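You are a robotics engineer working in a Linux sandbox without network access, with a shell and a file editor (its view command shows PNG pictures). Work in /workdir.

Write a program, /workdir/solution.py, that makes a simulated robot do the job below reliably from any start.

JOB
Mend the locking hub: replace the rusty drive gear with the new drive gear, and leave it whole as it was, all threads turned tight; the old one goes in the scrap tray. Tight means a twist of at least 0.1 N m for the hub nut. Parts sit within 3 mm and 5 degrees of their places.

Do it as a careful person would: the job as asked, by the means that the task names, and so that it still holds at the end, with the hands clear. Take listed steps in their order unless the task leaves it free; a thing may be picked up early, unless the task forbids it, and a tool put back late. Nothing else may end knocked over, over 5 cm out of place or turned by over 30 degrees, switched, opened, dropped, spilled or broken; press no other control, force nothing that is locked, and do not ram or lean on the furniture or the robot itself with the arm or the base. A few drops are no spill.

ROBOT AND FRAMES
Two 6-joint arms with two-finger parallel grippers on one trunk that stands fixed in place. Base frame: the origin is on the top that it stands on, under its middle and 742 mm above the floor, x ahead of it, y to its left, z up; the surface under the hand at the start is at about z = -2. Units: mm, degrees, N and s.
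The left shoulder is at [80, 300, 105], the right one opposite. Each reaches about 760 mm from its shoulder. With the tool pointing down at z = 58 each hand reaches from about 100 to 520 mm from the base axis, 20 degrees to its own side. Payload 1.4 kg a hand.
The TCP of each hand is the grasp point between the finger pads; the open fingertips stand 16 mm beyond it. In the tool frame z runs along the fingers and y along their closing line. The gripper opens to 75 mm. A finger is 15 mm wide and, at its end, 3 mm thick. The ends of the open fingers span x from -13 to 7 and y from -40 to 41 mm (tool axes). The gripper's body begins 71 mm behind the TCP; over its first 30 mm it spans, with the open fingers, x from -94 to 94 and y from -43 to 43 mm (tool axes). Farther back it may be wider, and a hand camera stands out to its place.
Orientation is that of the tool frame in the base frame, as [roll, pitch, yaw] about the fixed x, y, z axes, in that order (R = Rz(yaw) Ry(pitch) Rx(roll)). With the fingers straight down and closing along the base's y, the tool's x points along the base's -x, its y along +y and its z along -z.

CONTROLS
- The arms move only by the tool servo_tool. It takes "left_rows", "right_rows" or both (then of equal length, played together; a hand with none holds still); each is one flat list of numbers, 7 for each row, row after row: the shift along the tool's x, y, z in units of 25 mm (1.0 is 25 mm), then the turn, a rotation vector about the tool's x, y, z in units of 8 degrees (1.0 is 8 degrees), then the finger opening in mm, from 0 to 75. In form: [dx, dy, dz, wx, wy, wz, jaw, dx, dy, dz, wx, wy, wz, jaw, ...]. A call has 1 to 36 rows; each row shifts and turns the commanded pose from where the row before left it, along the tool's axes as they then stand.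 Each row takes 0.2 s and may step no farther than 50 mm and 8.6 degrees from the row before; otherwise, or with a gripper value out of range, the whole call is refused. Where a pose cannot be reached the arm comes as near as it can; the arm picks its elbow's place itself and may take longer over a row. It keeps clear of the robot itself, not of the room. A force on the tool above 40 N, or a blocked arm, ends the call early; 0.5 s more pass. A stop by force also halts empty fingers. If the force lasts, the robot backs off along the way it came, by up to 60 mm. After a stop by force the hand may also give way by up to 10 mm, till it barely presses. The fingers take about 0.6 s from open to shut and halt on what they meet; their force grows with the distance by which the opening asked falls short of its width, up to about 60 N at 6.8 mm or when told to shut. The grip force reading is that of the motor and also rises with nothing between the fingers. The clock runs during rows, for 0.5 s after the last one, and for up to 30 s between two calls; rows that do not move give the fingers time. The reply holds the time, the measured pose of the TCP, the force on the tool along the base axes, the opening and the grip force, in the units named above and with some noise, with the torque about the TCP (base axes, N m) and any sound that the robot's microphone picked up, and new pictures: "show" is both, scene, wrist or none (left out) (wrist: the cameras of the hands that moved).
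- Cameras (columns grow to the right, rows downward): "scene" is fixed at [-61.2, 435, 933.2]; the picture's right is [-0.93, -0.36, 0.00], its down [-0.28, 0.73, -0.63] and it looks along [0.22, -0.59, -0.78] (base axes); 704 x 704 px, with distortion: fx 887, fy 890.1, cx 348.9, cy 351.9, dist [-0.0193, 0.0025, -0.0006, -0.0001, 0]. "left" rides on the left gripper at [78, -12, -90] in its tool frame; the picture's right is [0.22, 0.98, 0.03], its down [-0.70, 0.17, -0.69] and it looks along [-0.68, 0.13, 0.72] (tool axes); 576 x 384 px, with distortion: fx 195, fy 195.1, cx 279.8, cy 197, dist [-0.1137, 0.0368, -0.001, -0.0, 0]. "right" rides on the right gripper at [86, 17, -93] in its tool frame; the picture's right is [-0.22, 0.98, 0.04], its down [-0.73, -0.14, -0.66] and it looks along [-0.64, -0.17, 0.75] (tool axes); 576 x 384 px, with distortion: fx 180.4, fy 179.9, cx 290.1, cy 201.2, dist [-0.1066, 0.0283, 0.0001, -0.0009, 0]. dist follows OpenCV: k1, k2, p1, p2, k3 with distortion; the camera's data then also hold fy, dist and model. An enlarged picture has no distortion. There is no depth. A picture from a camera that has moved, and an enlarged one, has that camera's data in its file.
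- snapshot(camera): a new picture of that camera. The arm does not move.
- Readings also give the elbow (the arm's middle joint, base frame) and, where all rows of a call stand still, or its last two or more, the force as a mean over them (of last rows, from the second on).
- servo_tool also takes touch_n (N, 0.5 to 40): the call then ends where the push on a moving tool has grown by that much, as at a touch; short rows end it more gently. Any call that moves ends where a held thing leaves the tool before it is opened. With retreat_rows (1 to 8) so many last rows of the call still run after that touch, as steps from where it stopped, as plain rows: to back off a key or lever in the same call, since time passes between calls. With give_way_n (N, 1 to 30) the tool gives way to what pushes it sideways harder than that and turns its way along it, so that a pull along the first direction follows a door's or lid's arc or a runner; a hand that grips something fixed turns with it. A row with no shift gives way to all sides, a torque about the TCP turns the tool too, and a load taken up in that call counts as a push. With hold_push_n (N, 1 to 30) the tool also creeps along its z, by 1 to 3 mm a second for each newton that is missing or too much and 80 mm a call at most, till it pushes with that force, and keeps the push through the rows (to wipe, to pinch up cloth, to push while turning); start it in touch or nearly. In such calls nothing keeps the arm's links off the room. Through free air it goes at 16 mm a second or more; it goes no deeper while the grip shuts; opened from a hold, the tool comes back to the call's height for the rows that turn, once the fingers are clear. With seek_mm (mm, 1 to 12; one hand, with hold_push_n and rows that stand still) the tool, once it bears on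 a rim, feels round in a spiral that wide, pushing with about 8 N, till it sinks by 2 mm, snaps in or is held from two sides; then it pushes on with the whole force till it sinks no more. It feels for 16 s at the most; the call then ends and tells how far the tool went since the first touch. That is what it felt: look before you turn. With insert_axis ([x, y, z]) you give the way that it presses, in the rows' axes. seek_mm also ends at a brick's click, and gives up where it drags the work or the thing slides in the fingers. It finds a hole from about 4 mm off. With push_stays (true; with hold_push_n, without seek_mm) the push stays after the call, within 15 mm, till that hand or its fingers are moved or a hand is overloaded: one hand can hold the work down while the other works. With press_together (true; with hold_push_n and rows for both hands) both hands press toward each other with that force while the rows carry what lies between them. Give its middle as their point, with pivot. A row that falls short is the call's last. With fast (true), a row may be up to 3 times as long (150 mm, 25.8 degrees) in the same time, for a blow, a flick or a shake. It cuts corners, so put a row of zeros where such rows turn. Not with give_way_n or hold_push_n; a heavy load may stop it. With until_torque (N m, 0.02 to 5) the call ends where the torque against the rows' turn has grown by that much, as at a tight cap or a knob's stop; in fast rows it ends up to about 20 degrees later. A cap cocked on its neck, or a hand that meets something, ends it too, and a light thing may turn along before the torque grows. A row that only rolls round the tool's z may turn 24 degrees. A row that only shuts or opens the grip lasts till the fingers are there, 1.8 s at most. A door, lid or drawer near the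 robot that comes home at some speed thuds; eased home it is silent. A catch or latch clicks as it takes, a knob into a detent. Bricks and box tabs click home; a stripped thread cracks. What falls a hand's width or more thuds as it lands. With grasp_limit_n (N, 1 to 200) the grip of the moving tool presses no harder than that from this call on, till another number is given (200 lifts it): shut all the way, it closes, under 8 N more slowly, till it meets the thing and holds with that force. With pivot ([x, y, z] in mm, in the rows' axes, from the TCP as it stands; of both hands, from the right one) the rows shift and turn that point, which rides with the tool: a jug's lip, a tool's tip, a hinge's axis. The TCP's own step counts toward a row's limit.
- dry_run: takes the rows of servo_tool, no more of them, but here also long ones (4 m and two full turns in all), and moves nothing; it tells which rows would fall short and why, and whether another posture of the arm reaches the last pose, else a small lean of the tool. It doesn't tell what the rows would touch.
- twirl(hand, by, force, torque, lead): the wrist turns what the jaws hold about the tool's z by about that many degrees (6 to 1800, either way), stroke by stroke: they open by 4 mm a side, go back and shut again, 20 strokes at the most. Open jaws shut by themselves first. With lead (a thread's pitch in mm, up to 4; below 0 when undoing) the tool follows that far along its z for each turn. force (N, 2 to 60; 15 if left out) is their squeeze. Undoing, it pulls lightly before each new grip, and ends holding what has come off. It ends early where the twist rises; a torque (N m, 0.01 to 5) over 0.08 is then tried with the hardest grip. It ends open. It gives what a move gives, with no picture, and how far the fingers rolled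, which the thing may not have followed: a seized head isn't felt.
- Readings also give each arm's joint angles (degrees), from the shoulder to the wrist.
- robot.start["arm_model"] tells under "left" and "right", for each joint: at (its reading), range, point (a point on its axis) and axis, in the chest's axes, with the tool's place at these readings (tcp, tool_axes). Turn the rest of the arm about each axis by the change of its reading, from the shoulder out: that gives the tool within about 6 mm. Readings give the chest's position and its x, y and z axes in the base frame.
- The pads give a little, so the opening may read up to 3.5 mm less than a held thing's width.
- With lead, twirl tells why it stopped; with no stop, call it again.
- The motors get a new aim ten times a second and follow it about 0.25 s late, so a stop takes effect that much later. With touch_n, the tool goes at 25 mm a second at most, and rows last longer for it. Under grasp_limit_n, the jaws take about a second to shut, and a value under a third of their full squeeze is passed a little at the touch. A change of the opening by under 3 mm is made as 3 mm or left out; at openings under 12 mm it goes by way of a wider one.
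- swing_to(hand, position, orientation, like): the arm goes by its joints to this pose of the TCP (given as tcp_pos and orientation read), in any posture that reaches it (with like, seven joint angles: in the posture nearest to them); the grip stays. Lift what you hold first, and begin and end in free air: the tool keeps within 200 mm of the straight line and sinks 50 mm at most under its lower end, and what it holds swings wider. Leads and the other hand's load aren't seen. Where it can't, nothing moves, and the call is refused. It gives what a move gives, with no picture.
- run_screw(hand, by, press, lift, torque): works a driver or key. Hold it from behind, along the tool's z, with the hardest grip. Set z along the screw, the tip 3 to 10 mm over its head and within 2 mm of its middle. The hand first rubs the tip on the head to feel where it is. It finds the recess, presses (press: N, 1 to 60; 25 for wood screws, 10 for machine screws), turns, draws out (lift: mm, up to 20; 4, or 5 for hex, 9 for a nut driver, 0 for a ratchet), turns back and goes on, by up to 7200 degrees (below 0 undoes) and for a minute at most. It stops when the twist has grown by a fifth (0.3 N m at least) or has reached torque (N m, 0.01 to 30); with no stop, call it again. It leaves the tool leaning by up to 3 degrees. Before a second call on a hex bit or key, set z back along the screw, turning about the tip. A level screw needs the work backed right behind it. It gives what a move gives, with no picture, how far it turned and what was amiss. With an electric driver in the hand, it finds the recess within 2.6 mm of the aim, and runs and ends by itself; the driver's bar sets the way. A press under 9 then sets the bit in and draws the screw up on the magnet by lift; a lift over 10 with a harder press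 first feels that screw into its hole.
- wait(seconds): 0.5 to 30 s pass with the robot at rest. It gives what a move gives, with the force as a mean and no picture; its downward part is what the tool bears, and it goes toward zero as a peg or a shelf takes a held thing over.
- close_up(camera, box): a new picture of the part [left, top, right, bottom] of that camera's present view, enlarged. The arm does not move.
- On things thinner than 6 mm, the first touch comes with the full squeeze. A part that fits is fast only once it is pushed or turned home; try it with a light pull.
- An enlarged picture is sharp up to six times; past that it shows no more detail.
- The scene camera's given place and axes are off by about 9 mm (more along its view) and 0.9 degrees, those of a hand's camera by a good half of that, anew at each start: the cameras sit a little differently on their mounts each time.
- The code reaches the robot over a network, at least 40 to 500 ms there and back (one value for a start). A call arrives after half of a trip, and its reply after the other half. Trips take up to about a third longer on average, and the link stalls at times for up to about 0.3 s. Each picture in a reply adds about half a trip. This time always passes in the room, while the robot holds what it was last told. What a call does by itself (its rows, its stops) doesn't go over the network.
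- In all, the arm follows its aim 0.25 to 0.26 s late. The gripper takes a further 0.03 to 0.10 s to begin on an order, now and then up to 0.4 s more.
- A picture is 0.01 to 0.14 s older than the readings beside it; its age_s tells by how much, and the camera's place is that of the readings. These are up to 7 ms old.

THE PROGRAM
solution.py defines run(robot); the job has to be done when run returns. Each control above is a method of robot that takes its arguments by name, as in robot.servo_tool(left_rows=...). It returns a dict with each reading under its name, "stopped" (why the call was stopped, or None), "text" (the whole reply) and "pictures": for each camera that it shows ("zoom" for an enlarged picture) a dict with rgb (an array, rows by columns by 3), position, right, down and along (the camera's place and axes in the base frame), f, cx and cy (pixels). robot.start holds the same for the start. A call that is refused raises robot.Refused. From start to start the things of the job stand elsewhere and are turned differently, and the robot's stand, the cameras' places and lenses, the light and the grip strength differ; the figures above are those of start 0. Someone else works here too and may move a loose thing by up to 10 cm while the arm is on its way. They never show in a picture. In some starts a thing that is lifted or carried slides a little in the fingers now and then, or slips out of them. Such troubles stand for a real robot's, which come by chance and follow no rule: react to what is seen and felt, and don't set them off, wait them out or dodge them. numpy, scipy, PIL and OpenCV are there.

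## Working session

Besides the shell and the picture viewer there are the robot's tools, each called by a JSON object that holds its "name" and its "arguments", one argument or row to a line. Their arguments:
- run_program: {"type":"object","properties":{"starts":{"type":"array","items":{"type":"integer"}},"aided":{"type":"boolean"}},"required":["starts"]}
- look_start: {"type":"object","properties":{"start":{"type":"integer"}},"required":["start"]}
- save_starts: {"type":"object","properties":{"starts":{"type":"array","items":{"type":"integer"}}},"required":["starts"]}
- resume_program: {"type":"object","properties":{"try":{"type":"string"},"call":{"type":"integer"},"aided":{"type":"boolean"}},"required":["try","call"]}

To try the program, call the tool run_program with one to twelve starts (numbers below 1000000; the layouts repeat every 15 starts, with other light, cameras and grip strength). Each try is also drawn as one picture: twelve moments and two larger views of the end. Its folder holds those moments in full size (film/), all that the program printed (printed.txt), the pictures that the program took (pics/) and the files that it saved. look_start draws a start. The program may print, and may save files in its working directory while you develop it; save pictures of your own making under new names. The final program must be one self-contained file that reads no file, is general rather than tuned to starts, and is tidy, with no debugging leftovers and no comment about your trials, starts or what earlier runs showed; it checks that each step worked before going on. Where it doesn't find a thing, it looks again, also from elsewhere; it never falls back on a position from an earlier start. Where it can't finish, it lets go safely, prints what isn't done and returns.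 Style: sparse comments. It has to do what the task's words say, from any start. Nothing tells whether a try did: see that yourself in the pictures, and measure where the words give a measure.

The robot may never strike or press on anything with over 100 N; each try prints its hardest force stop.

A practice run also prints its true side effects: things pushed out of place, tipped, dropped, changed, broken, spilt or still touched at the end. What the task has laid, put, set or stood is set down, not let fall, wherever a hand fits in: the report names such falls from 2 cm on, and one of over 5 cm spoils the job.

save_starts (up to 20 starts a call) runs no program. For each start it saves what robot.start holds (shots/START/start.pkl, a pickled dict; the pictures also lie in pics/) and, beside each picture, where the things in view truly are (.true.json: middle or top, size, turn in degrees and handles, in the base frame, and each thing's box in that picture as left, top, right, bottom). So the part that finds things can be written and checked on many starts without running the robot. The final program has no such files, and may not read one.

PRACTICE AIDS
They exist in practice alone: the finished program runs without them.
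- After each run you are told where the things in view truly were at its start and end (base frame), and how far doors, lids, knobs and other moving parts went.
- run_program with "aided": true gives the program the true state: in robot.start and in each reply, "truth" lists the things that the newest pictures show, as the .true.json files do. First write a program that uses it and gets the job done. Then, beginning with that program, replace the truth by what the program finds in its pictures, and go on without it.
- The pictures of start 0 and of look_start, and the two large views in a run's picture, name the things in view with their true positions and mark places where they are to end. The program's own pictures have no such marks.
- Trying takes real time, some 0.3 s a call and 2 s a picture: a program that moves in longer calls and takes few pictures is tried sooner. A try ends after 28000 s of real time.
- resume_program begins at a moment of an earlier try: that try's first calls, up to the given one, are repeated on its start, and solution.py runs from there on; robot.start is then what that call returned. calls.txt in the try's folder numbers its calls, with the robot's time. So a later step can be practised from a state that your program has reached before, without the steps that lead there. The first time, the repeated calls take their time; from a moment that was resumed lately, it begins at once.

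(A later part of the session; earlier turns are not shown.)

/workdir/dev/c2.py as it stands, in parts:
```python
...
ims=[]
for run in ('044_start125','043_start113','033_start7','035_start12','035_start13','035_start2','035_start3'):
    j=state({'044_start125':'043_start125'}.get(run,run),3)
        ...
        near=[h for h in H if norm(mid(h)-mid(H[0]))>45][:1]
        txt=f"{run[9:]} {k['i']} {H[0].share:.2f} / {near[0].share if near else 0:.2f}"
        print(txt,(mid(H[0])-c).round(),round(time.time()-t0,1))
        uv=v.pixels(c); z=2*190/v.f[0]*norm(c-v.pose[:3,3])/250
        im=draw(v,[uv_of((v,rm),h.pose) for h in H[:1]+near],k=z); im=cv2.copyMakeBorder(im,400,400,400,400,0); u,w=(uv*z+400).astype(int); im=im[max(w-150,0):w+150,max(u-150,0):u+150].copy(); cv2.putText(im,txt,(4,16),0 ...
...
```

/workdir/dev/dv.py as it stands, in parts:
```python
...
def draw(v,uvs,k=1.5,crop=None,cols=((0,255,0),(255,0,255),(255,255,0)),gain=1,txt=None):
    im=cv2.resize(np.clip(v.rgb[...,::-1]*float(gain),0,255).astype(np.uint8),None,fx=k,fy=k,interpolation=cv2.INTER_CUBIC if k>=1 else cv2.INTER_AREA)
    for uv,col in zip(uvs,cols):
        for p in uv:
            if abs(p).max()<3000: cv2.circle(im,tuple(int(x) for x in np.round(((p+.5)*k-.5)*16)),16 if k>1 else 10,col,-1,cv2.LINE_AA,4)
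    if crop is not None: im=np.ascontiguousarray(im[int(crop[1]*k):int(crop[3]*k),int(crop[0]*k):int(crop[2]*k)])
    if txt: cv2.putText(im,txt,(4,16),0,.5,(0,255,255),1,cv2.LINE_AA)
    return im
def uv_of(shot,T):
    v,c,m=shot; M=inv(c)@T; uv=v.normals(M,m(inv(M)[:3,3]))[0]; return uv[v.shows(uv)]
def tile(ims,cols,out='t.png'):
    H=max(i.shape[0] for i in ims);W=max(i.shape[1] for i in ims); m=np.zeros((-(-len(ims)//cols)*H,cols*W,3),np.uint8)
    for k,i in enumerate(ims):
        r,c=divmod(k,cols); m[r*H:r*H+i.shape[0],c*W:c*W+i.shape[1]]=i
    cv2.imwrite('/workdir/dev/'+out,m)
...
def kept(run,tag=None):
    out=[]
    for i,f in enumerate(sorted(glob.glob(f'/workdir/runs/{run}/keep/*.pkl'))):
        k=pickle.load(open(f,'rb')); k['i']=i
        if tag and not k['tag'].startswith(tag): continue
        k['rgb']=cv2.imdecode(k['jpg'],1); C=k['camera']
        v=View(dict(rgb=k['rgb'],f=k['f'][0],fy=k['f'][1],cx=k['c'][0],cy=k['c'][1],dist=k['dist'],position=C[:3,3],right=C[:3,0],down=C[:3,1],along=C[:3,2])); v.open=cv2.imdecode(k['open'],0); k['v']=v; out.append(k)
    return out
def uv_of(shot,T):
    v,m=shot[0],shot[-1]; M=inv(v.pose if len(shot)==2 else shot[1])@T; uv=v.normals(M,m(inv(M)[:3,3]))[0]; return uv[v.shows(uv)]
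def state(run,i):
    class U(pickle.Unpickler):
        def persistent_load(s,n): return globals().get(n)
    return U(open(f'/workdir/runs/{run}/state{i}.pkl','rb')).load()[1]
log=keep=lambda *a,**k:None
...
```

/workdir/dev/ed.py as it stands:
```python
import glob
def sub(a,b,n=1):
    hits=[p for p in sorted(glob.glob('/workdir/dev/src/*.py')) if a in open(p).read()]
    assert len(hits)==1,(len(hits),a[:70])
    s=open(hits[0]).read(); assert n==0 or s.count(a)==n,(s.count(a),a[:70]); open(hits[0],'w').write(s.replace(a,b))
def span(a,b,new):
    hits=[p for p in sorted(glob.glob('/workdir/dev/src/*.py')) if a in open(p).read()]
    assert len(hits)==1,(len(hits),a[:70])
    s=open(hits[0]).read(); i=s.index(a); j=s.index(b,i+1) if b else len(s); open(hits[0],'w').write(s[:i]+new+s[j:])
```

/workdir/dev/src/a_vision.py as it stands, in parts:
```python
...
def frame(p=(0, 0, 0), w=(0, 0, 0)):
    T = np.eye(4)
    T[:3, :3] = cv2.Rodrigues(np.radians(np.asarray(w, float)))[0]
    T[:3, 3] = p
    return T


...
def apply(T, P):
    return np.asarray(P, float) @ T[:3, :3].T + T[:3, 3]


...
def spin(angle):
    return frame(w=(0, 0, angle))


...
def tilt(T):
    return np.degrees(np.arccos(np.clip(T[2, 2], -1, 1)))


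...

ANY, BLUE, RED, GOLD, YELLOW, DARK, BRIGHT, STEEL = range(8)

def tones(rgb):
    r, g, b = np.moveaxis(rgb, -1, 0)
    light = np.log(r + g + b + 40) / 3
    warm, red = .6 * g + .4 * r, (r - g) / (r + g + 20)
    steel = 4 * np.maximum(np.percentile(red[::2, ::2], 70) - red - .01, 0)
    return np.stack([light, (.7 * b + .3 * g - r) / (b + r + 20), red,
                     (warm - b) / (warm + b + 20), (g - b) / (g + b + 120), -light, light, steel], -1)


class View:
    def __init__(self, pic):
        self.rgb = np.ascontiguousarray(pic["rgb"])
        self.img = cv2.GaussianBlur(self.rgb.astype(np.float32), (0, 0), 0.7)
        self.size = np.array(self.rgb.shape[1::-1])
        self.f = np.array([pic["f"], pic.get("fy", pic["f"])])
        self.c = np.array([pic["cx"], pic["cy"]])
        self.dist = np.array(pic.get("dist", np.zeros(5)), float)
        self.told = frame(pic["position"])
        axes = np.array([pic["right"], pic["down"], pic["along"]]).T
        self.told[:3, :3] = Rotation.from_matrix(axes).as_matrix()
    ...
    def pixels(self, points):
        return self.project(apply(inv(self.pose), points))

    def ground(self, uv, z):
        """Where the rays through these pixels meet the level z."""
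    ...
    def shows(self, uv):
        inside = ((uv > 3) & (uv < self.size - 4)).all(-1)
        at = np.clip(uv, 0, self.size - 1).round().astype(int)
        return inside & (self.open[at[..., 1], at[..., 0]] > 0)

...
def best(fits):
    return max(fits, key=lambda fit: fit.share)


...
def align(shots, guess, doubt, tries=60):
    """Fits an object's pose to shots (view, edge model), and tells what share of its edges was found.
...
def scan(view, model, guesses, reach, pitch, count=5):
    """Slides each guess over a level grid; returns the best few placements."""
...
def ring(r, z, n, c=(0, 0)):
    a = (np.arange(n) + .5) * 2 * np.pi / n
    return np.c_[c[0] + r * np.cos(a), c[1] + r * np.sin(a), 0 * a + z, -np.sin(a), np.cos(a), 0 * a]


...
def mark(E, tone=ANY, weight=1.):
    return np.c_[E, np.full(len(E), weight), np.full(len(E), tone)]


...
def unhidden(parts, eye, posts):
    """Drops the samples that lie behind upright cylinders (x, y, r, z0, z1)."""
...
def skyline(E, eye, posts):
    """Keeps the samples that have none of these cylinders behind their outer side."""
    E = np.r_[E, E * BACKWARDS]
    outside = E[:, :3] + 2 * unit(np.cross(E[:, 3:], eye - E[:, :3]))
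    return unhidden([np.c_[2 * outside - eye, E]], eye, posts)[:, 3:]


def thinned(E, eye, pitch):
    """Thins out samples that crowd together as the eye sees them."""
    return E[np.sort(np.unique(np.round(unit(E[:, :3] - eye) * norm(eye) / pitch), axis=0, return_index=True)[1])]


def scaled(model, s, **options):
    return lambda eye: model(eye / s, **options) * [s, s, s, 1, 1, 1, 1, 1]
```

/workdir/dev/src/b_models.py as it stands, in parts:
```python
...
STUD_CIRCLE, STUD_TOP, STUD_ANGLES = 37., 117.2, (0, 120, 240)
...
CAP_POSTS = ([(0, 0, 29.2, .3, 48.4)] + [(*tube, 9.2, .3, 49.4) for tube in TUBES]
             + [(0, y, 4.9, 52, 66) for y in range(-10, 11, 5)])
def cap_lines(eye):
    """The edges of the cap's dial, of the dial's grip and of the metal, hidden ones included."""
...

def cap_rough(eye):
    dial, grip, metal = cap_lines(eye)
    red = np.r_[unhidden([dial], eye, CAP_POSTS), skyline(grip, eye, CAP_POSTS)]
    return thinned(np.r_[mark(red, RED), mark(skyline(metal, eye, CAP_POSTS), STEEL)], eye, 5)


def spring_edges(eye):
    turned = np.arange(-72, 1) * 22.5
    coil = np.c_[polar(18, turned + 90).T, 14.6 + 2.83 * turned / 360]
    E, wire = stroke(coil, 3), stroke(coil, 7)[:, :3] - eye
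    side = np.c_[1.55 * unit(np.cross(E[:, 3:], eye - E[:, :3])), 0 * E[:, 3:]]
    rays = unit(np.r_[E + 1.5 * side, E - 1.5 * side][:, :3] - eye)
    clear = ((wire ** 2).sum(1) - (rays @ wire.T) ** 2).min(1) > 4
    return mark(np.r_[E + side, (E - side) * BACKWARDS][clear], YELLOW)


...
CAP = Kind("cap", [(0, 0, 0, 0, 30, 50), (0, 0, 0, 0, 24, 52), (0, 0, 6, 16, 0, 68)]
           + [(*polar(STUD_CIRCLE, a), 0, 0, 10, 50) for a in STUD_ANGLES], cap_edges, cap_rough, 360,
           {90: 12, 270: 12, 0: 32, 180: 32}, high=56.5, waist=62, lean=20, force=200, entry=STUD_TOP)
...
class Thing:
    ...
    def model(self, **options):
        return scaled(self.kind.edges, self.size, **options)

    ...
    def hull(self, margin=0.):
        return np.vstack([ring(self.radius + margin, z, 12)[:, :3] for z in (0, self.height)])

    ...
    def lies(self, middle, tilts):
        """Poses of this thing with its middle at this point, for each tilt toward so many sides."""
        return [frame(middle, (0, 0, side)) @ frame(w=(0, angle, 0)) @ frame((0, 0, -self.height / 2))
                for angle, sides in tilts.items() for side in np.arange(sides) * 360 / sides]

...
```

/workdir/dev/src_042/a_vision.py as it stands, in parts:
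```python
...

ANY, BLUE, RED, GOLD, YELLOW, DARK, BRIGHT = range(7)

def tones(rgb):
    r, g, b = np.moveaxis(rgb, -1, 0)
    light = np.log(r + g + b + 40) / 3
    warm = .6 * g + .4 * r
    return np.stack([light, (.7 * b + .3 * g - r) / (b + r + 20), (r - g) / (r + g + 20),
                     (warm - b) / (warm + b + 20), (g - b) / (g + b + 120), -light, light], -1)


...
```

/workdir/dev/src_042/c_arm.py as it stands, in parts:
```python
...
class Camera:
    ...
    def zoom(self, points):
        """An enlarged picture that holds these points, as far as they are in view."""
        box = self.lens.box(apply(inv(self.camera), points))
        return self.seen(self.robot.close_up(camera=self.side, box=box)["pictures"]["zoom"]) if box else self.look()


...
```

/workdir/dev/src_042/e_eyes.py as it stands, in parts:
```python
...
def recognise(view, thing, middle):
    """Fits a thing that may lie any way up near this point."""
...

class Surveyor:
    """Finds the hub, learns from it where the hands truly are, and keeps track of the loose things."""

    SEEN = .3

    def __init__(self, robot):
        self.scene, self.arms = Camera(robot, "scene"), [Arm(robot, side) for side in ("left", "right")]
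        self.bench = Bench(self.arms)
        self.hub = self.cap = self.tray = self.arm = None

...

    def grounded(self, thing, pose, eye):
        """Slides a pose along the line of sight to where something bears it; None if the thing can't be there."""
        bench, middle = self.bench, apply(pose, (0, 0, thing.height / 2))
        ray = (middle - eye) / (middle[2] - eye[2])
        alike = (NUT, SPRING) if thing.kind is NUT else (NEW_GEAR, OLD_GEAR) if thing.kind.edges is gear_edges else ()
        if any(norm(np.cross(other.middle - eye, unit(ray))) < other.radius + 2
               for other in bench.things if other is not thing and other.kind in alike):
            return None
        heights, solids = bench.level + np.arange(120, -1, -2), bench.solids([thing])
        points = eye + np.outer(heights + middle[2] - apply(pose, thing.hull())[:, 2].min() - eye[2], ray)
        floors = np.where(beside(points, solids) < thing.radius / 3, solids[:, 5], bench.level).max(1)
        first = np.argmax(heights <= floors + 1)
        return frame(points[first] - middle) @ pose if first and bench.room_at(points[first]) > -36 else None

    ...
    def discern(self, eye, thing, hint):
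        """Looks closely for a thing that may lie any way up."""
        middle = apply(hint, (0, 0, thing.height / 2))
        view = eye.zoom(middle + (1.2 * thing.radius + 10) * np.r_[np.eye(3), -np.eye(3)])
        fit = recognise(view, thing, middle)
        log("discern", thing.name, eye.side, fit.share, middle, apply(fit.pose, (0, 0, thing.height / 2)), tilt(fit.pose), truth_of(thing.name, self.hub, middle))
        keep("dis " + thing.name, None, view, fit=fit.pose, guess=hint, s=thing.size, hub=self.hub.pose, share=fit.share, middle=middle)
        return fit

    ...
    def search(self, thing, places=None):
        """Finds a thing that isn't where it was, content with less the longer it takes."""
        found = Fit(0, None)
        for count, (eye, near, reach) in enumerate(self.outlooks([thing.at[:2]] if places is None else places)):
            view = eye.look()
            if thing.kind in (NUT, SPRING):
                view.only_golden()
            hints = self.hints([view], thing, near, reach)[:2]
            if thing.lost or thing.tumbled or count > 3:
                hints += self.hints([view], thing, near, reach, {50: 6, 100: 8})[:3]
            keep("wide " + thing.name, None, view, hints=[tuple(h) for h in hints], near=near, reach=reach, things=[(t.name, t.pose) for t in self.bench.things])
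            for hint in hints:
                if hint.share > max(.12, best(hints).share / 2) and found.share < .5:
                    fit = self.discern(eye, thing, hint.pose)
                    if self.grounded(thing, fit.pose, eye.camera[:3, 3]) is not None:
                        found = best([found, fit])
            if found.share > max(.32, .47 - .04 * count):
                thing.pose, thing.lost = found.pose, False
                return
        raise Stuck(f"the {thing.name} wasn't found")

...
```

View /workdir/dev/t.png

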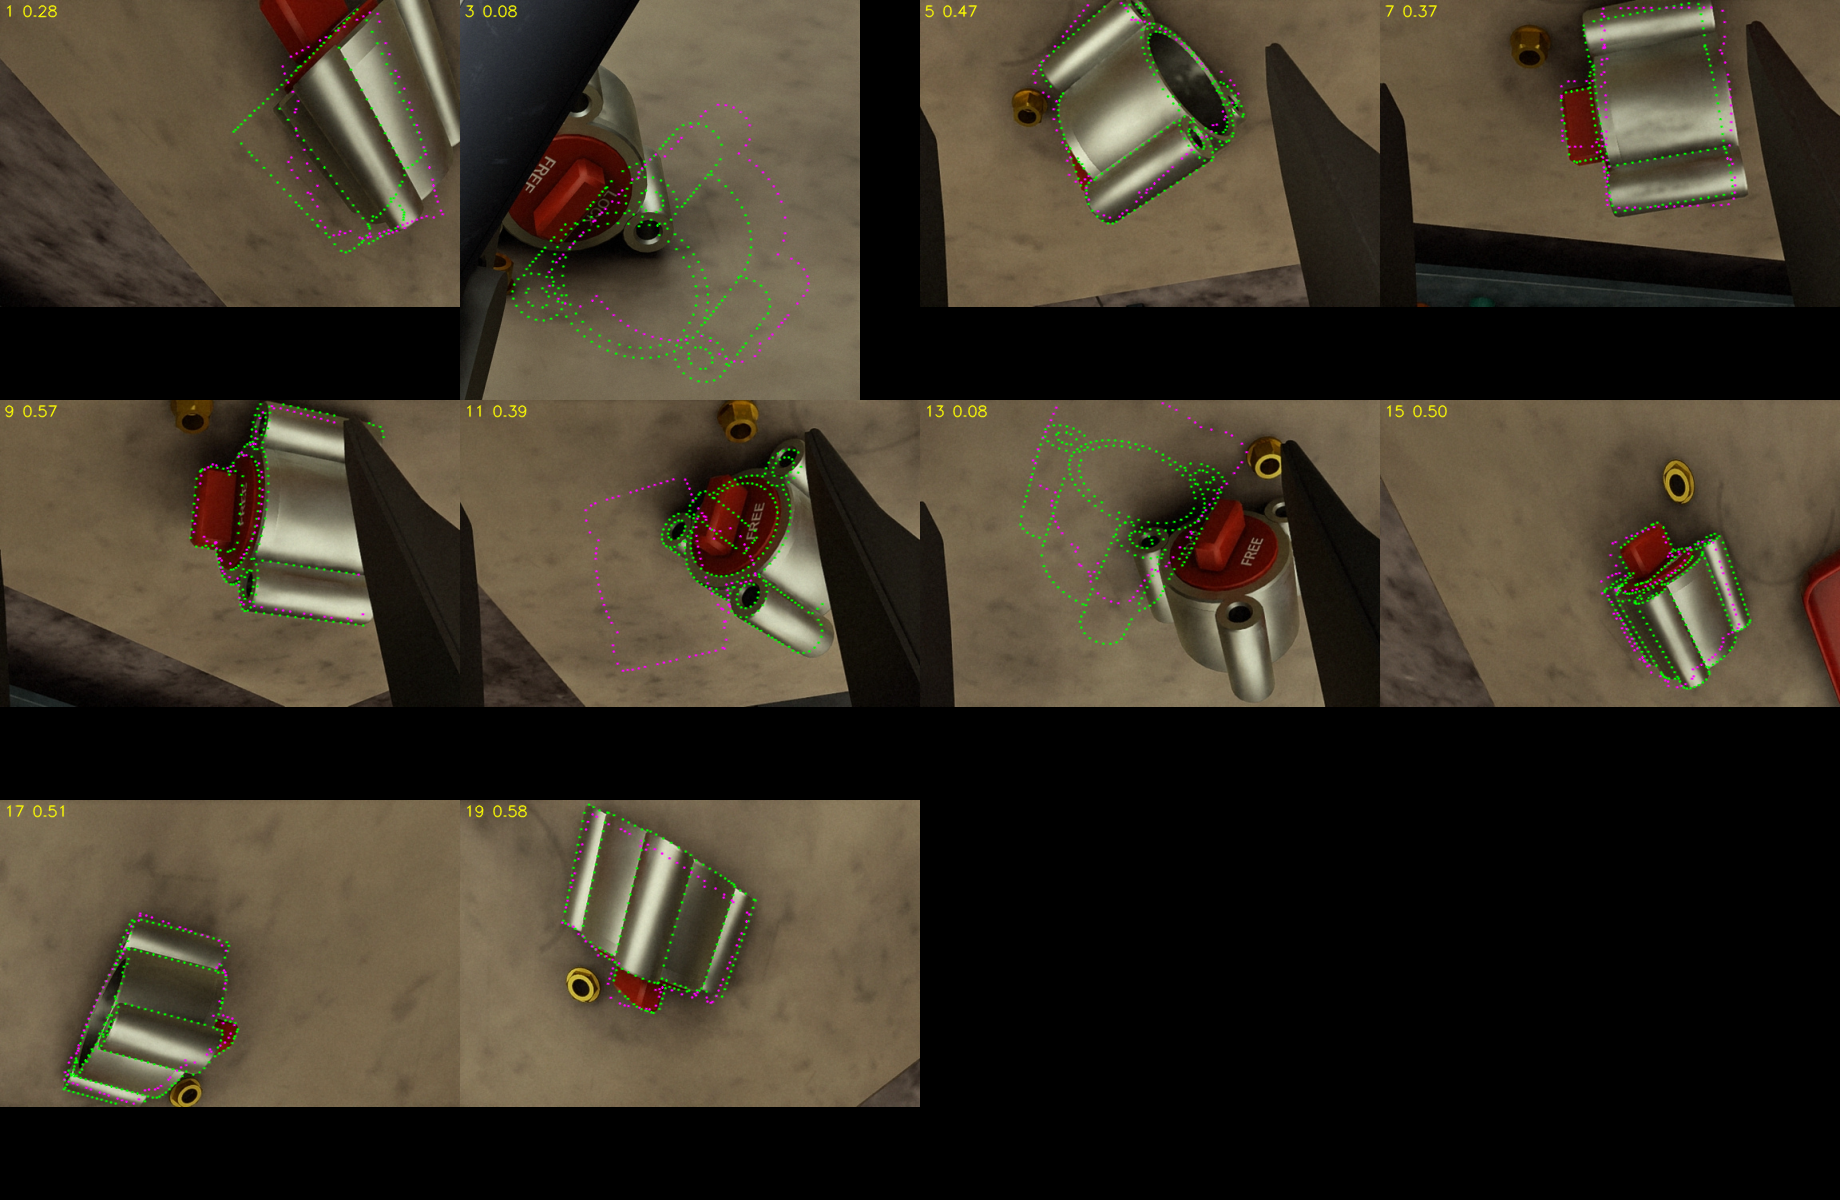

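```bash
cd /workdir/dev; sed -i 's/uv=v.pixels(c); z=/uv=np.clip(v.pixels(c),0,v.size); z=/' c2.py; python3 c2.py 5 | tr '\n' ';'
```

```text
125 0 0.24 / 0.00 [ 25. -30.   7.] 2.4;125 2 0.28 / 0.26 [40.  5.  7.] 2.7;125 4 0.37 / 0.00 [25.  5.  7.] 2.7;125 6 0.40 / 0.20 [ 35. -15.   7.] 2.6;125 8 0.41 / 0.19 [25.  0.  7.] 2.6;125 10 0.37 / 0.16 [30.  5.  7.] 2.6;125 12 0.42 / 0.16 [30.  0.  7.] 2.6;125 14 0.43 / 0.19 [30.  5.  7.] 2.4;125 16 0.28 / 0.16 [25. 10.  7.] 2.4;125 18 0.28 / 0.13 [25.  5.  7.] 2.3;113 77 0.32 / 0.26 [-30.  85.  -4.] 2.4;113 81 0.23 / 0.17 [ -5. 145.  -3.] 2.4;7 261 0.28 / 0.27 [-90. -10.   6.] 2.8;7 265 0.33 / 0.30 [-35.  75.   6.] 2.4;12 129 0.47 / 0.19 [ 10. -15.  -1.] 2.5;12 133 0.28 / 0.25 [10. -5. -1.] 2.3;13 98 0.23 / 0.12 [-10.   5.  -5.] 2.4;13 100 0.19 / 0.19 [-5. 25. -5.] 2.3;2 161 0.37 / 0.18 [ 0. -5.  5.] 2.6;2 163 0.40 / 0.13 [5. 0. 5.] 2.6;2 165 0.14 / 0.08 [ -85. -145.    5.] 2.7;3 151 0.40 / 0.30 [-5.  5. -7.] 2.6;
```

View /workdir/dev/t.png

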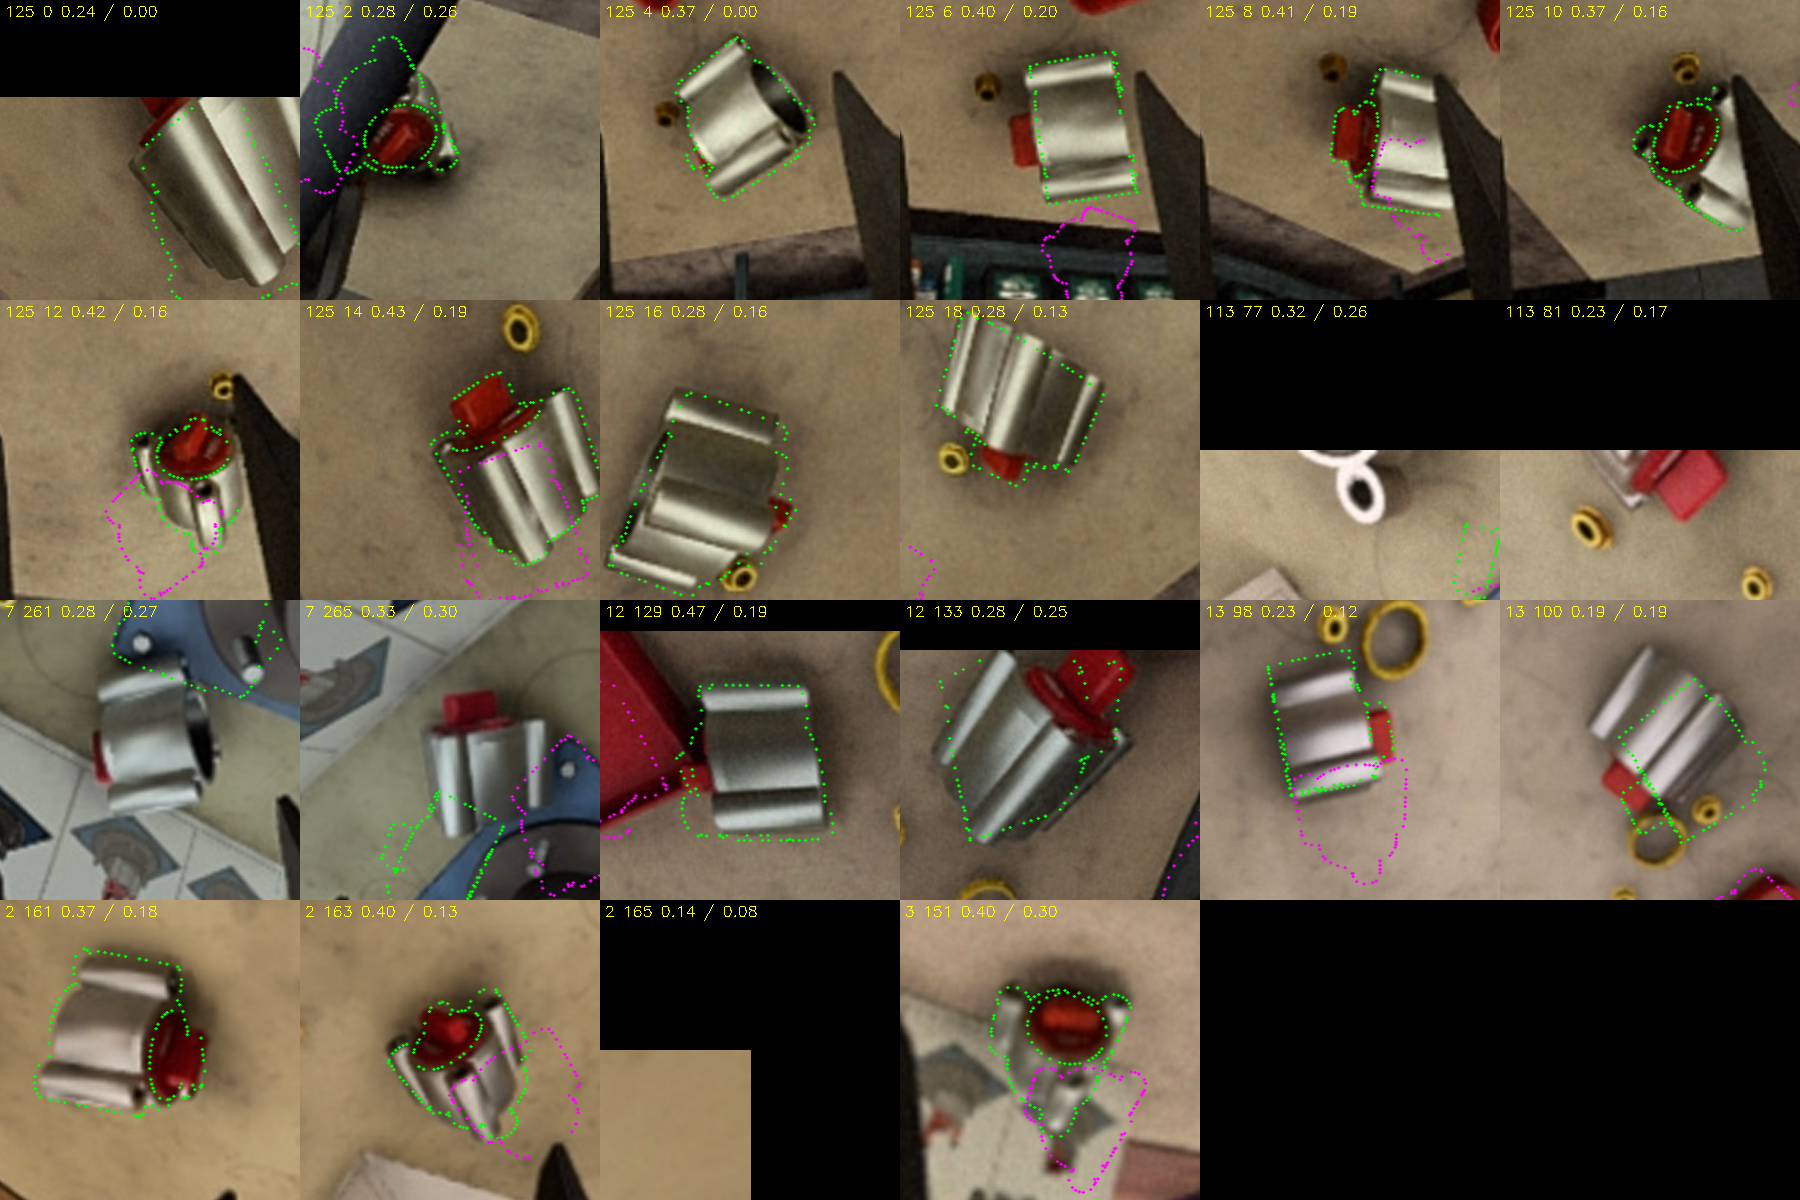

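```bash
cd /workdir/dev; cp src_042/a_vision.py /tmp/a.py; python3 - <<'E'
from ed import *
sub("ANY, BLUE, RED, GOLD, YELLOW, DARK, BRIGHT, STEEL = range(8)","ANY, BLUE, RED, GOLD, YELLOW, DARK, BRIGHT = range(7)")
span("    warm, red = .6 * g","\n\nclass View",'''    warm = .6 * g + .4 * r
    return np.stack([light, (.7 * b + .3 * g - r) / (b + r + 20), (r - g) / (r + g + 20),
                     (warm - b) / (warm + b + 20), (g - b) / (g + b + 120), -light, light], -1)
''')
sub("np.r_[mark(red, RED), mark(skyline(metal, eye, CAP_POSTS), STEEL)]","np.r_[mark(red, RED, 3), mark(skyline(metal, eye, CAP_POSTS), BLUE)]")
sub('''        return np.vstack([ring(self.radius + margin, z, 12)[:, :3] for z in (0, self.height)])''',
'''        return np.vstack([ring(np.hypot(a, b) + r + margin, z, 12, (x, y))[:, :3]
                          for x, y, a, b, r, top in self.shape for z in (0, top)])''')
sub("frame(w=(0, angle, 0)) @ frame((0, 0, -self.height / 2))","frame(w=(0, -angle, 0)) @ frame((0, 0, -self.height / 2))")
E
cat > c3.py <<'E'
from dv import *
import dv
TRUE={('044_start125',):((125,-563,25),123),('033_start7',):None}
def variants(eye,w,tone,inner):
    dial, grip, metal = cap_lines(eye)
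    red = np.r_[unhidden([dial], eye, CAP_POSTS), skyline(grip, eye, CAP_POSTS)]
    sk=skyline(metal, eye, CAP_POSTS)
    E=[thinned(mark(red, RED, w),eye,4)]+[thinned(mark(sk,t,1/len(tone)),eye,6) for t in tone]
    if inner: E.append(thinned(mark(unhidden([metal],eye,CAP_POSTS),ANY,inner),eye,7))
    return np.vstack(E)
V=[(1,[BLUE],0),(3,[BLUE],0),(3,[ANY],0),(3,[ANY,BLUE],0),(6,[ANY,BLUE],0),(3,[],1),(4,[BLUE],1)]
for run in ('044_start125','033_start7','035_start12','035_start13','035_start2','035_start3'):
    j=state({'044_start125':'043_start125'}.get(run,run),3)
    for k in kept(run,'wide cap'):
        tr=[t for t in k['truth'] if t['name']=='hub cap']
        if not tr or tr[0]['centre'][2]<-50 or (run[9:],k['i']) in (('125',0),('2',165),('125',8),('125',10),('125',14)): continue
        c=np.array(tr[0]['centre'])+{'044_start125':(27,4,0),'035_start12':(8,-8,0),'035_start13':(-8,4,0)}.get(run,0); t=Thing(CAP,np.eye(4),j.hub.size); v=k['v']; out=[]
        lies=t.lies(np.r_[c[:2]+(15,15),j.bench.level+29*t.size],{90:20}); mid=lambda h:apply(h.pose,(0,0,t.height/2))
        for var in V:
            H=scan(v,scaled(lambda e:variants(e,*var),t.size),lies,120,4,200)
            good=[h.share for h in H if norm((mid(h)-c)[:2])<22]; bad=[h.share for h in H if norm((mid(h)-c)[:2])>35]
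            out.append(f"{max(good,default=0):.2f}/{max(bad,default=0):.2f}")
        print(f"{run[9:]:>4} {k['i']:3d}",*out)
E
python3 c3.py
```

```text
 125   2 0.29/0.17 0.50/0.24 0.61/0.35 0.55/0.26 0.64/0.32 0.57/0.32 0.48/0.24
 125   4 0.27/0.20 0.20/0.27 0.31/0.32 0.25/0.29 0.22/0.34 0.26/0.32 0.26/0.26
 125   6 0.32/0.18 0.34/0.26 0.41/0.40 0.35/0.29 0.40/0.36 0.37/0.32 0.35/0.25
 125  12 0.22/0.17 0.42/0.17 0.52/0.23 0.48/0.20 0.57/0.26 0.50/0.22 0.42/0.16
 125  16 0.11/0.18 0.11/0.23 0.20/0.31 0.14/0.26 0.16/0.32 0.20/0.29 0.16/0.24
 125  18 0.20/0.25 0.26/0.30 0.28/0.32 0.27/0.31 0.31/0.37 0.32/0.28 0.27/0.25
   7 261 0.08/0.22 0.17/0.18 0.34/0.29 0.24/0.22 0.28/0.31 0.28/0.28 0.21/0.19
   7 265 0.13/0.28 0.30/0.25 0.45/0.31 0.37/0.25 0.44/0.33 0.44/0.29 0.34/0.20
  12 129 0.19/0.17 0.15/0.25 0.26/0.42 0.18/0.31 0.16/0.38 0.27/0.37 0.22/0.25
  12 133 0.20/0.15 0.19/0.24 0.24/0.31 0.22/0.27 0.23/0.33 0.22/0.34 0.19/0.23
  13  98 0.16/0.20 0.27/0.24 0.37/0.27 0.32/0.25 0.37/0.29 0.37/0.23 0.29/0.21
  13 100 0.22/0.27 0.26/0.38 0.29/0.38 0.27/0.38 0.29/0.45 0.36/0.33 0.31/0.30
   2 161 0.33/0.15 0.48/0.25 0.58/0.32 0.52/0.27 0.60/0.38 0.56/0.28 0.47/0.19
   2 163 0.31/0.15 0.49/0.13 0.57/0.19 0.54/0.16 0.61/0.16 0.55/0.23 0.48/0.14
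   3 151 0.30/0.18 0.54/0.18 0.72/0.32 0.63/0.22 0.75/0.28 0.69/0.30 0.55/0.20
```

```bash
cd /workdir/dev; python3 - <<'E'
from ed import *
span("def cap_rough(eye):","def spring_edges",'''def cap_rough(eye):
    dial, grip, metal = cap_lines(eye)
    E = unhidden([mark(np.r_[dial, skyline(grip, eye, CAP_POSTS)], RED, 2), mark(metal)], eye, CAP_POSTS)
    return np.r_[thinned(E, eye, 6), thinned(mark(skyline(metal, eye, CAP_POSTS), BLUE), eye, 8)]


''')
sub('''class Surveyor:
''','''def hung(cap, tilts, spins, spot, floor, eye):
    """Poses of the cap on a floor of this height, such that the eye sees its dial toward spot."""
    poses = []
    for lie in cap.lies((0, 0, 0), tilts):
        for pose in (lie @ spin(a) for a in spins):
            dial = apply(pose, (0, 0, CAP.waist * cap.size))
            z = floor + dial[2] - apply(pose, cap.hull())[:, 2].min()
            poses.append(frame(eye + (spot - eye) * (z - eye[2]) / (spot[2] - eye[2]) - dial) @ pose)
    return poses


def recognise_cap(view, cap, hint):
    """Fits the cap any way up, with its dial near where hint has it."""
    shots, rough, fits = [(view, cap.model())], scaled(cap_rough, cap.size), []
    spot, floor = apply(hint, (0, 0, CAP.waist * cap.size)), apply(hint, cap.hull())[:, 2].min()
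    for tilts in ({0: 8}, {90: 24}, {20: 6, 45: 12, 70: 16, 110: 16}, {135: 12, 158: 8, 180: 4}):
        hints = scan(view, rough, hung(cap, tilts, STUD_ANGLES, spot, floor, view.pose[:3, 3]), 12, 4, 4)
        fits += [align(shots, hint.pose, [5] * 6, 120) for hint in hints]
    for count in (4, 1):
        fits += [align(shots, fit.pose @ spin(a), [4] * 6, 120)
                 for fit in sorted(fits, key=lambda fit: -fit.share)[:count] for a in STUD_ANGLES]
    return best(fits)


class Surveyor:
''')
sub('''    def grounded(self, thing, pose, eye):''','''    def dial_hints(self, view):
        """The likeliest poses of the cap, by the small red patches in view."""
        cap, level, eye, found = self.cap, self.bench.level, view.pose[:3, 3], []
        red = cv2.morphologyEx((tones(view.img)[..., RED] > .27) * view.open, cv2.MORPH_CLOSE, np.ones((5, 5)))
        stats, middles = cv2.connectedComponentsWithStats(red)[2:]
        for area, spot in zip(stats[1:, cv2.CC_STAT_AREA], view.ground(middles[1:], level + 30)):
            if 40 < area * (apply(inv(view.pose), spot)[2] / view.f[0]) ** 2 < 5000 and norm(spot) < 800:
                poses = [self.grounded(cap, pose, eye) for pose in hung(cap, {0: 7, 90: 20, 158: 5}, [0], spot, level, eye)]
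                poses = [pose for pose in poses if pose is not None]
                found += scan(view, scaled(cap_rough, cap.size), poses, 12, 4, 1) if poses else []
        return sorted(found, key=lambda fit: -fit.share)

    def grounded(self, thing, pose, eye):''')
span('''        middle = apply(hint, (0, 0, thing.height / 2))
        view = eye.zoom(middle''','''        log("discern"''','''        middle = apply(hint, (0, 0, thing.height / 2))
        view = eye.zoom(middle + max(1.2 * thing.radius + 10, 1.7 * thing.radius - 2) * np.r_[np.eye(3), -np.eye(3)])
        fit = recognise_cap(view, thing, hint) if thing is self.cap else recognise(view, thing, middle)
''')
sub('''            if thing.lost or thing.tumbled or count > 3:
''','''            if thing is self.cap:
                hints = self.dial_hints(view)[:2] + self.hints([view], thing, near, reach, {90: 16})[:2 * (count > 2)]
            elif thing.lost or thing.tumbled or count > 3:
''')
E
cat > c4.py <<'E'
from dv import *
ims=[]
for run in ('044_start125','043_start113','033_start7','035_start12','035_start13','035_start2','035_start3'):
    j=state({'044_start125':'043_start125'}.get(run,run),3); j.cap.lost=True
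    K=kept(run)
    for k in K:
        if k['tag']!='wide cap': continue
        tr=[t for t in k['truth'] if t['name']=='hub cap']
        if not tr or tr[0]['centre'][2]<-50: continue
        c=np.array(tr[0]['centre']); t=j.cap; v=k['v']; t0=time.time(); rm=scaled(cap_rough,t.size)
        H=j.dial_hints(v); mid=lambda h:apply(h.pose,(0,0,t.height/2)); t1=time.time()
        txt=f"{run[9:]} {k['i']} "+' '.join(f'{h.share:.2f}' for h in H[:3])
        show=[(v,rm,h.pose) for h in H[:2]]; fit=None
        if H:
            Z=[z for z in K[k['i']+1:k['i']+6] if np.allclose(z['camera'],k['camera']) and z['v'].shows(z['v'].pixels(mid(H[0])))]
            if Z:
                z=min(Z,key=lambda z:norm(z['v'].pixels(mid(H[0]))/z['v'].size-.5)); fit=recognise_cap(z['v'],t,H[0].pose); txt+=f' > {fit.share:.2f} t{tilt(fit.pose):.0f}'; v=z['v']; show=[(v,t.model(),fit.pose)]
        print(txt,(mid(H[0])-c).round() if H else '',round(t1-t0,1),round(time.time()-t1,1))
        uv=np.clip(v.pixels(mid(fit) if fit else c),0,v.size); z=2*190/v.f[0]*norm(c-v.pose[:3,3])/220
        im=draw(v,[uv_of((v,m),p) for _,m,p in show],k=z); im=cv2.copyMakeBorder(im,400,400,400,400,0); u,w=(uv*z+400).astype(int); im=im[max(w-150,0):w+150,max(u-150,0):u+150].copy(); cv2.putText(im,txt,(4,16),0,.45,(0,255,255),1); ims.append(im)
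tile(ims,6)
E
python3 c4.py
```

```text
125 0 0.24 > 0.61 t91 [29.  2.  7.] 0.2 2.4
125 2 0.35 0.22 0.18 > 0.34 t91 [33. 12.  7.] 0.4 2.9
125 4 0.20 [ 90. 343.  42.] 0.2 0.0
125 6 0.31 0.17 > 0.72 t91 [25.  7.  7.] 0.3 2.3
125 8 0.39 > 0.60 t91 [30.  1.  7.] 0.2 2.4
125 10 0.39 > 0.58 t91 [29.  3.  7.] 0.2 2.7
125 12 0.35 > 0.63 t90 [29.  4.  7.] 0.2 2.8
125 14 0.41 > 0.54 t90 [31.  5.  7.] 0.2 2.7
125 16 0.21 0.17 0.12 > 0.57 t90 [27.  4.  7.] 0.4 2.6
125 18 0.27 0.19 0.16 > 0.63 t91 [27.  4.  7.] 0.5 2.4
113 77 0.18 > 0.26 t157 [-87. 133.  46.] 0.2 2.6
113 81 0.14 0.13 > 0.24 t86 [-73. 198.  52.] 0.4 2.5Traceback (most recent call last):
  File "/workdir/dev/c4.py", line 11, in <module>
    H=j.dial_hints(v); mid=lambda h:apply(h.pose,(0,0,t.height/2)); t1=time.time()
  File "/workdir/dev/src/e_eyes.py", line 221, in dial_hints
    poses = [self.grounded(cap, pose, eye) for pose in hung(cap, {0: 7, 90: 20, 158: 5}, [0], spot, level, eye)]
             ~~~~~~~~~~~~~^^^^^^^^^^^^^^^^
  File "/workdir/dev/src/e_eyes.py", line 238, in grounded
    return frame(points[first] - middle) @ pose if first and bench.room_at(points[first]) > -36 else None
                                                             ~~~~~~~~~~~~~^^^^^^^^^^^^^^^
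  File "/workdir/dev/src/d_bench.py", line 93, in room_at
    return self.room[..., 0][cell_of(points)].astype(float)
           ~~~~~~~~~~~~~~~~~^^^^^^^^^^^^^^^^^
IndexError: too many indices for array: array is 1-dimensional, but 2 were indexed
```

View /workdir/dev/t.png

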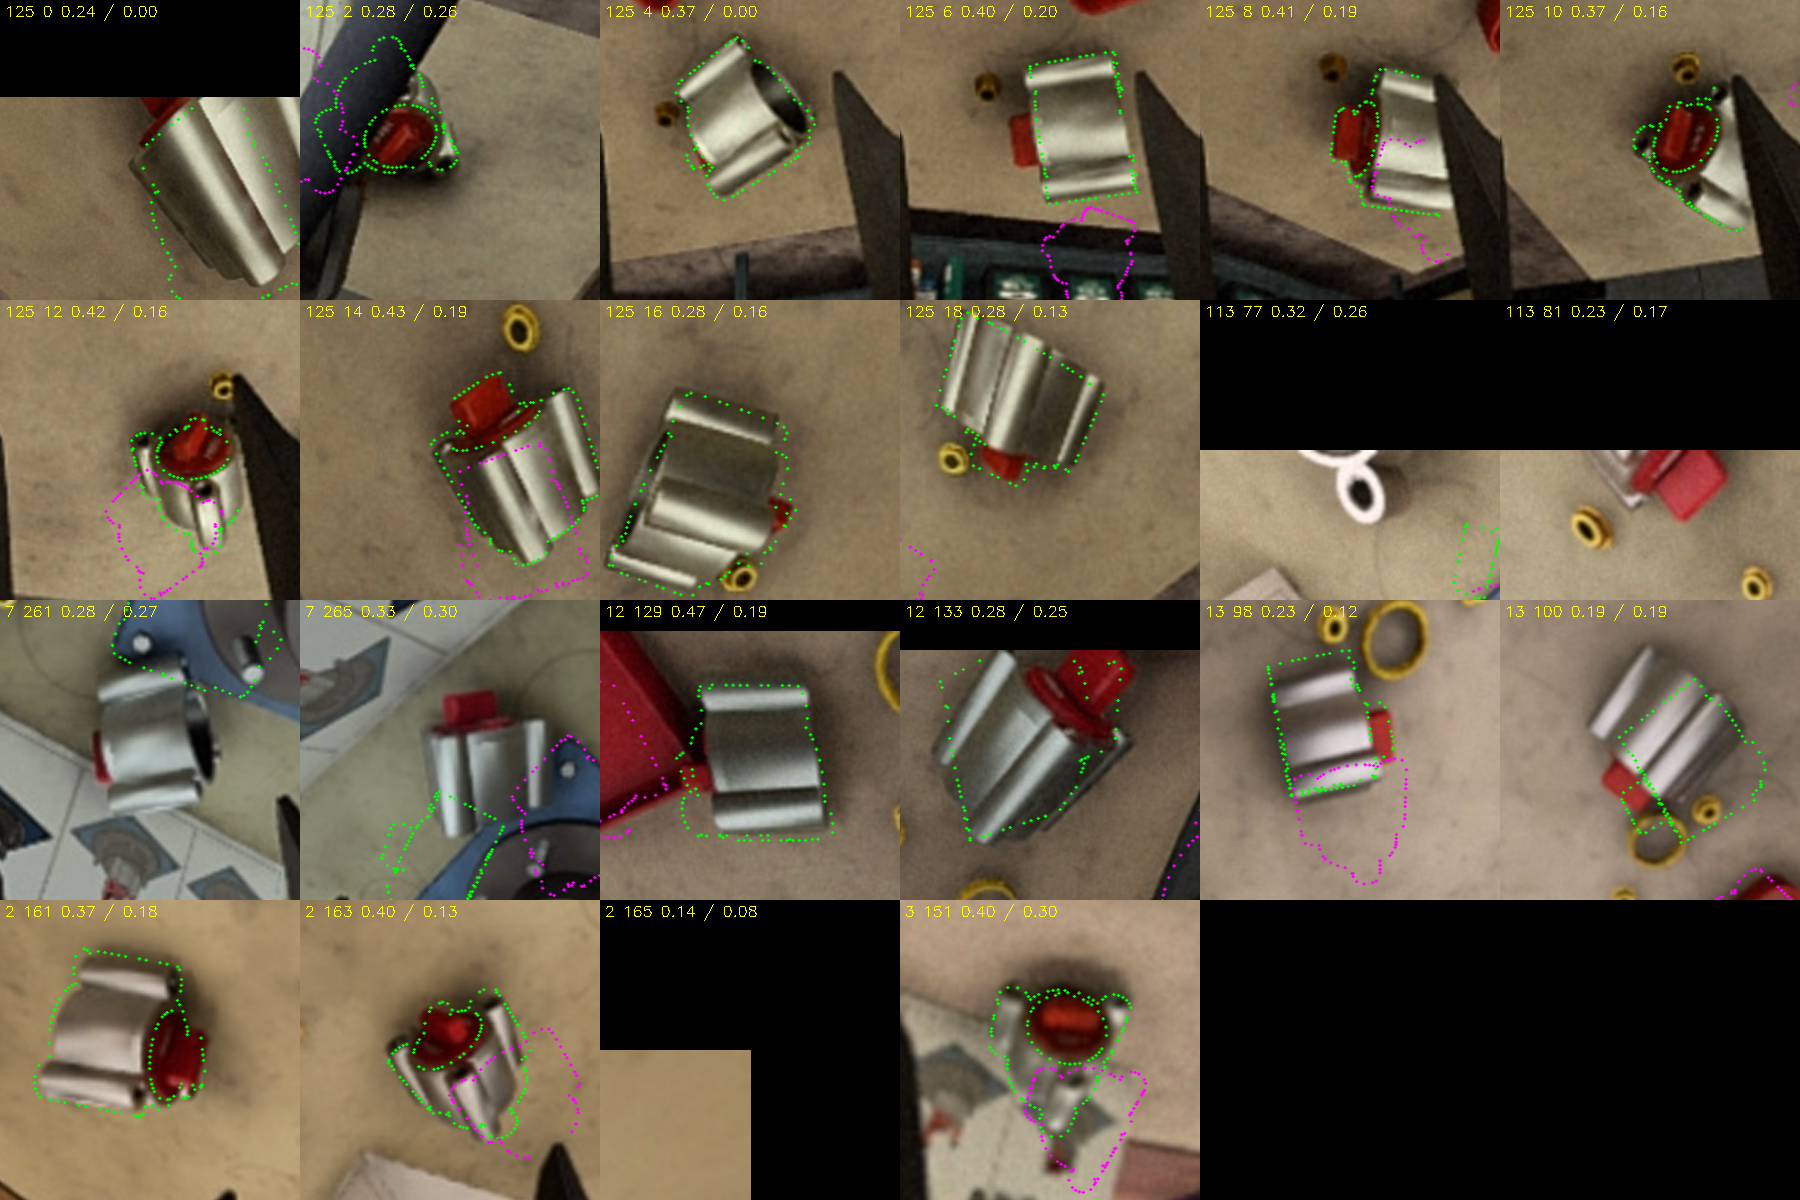

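```bash
cd /workdir/dev; sed -i 's/j.cap.lost=True/j.cap.lost=True; j.bench.chart(j.bench.bare)/' c4.py; python3 c4.py | tail -10
```

```text
7 261 0.21 0.13 0.06 > 0.54 t100 [  3. -14.   6.] 0.4 2.4
7 265 0.26 0.12 0.11 > 0.52 t101 [ -9. -11.   6.] 0.4 2.7
12 129 0.29 0.12 0.09 [276. -62.  -1.] 0.4 0.0
12 133 0.29 0.16 0.13 > 0.44 t74 [ 4. -3. -1.] 0.6 2.8
13 98 0.28 > 0.64 t92 [-4.  2. -5.] 0.2 2.4
13 100 0.31 0.22 > 0.50 t92 [-2.  5. -5.] 0.3 2.7
2 161 0.41 > 0.58 t88 [ 1. -1.  5.] 0.2 2.8
2 163 0.37 > 0.66 t88 [2. 0. 5.] 0.2 2.7
2 165 0.19 > 0.23 t132 [-237. -286.   33.] 0.2 2.4
3 151 0.24 0.23 0.14 [ 132. -245.   -7.] 0.3 0.0
```

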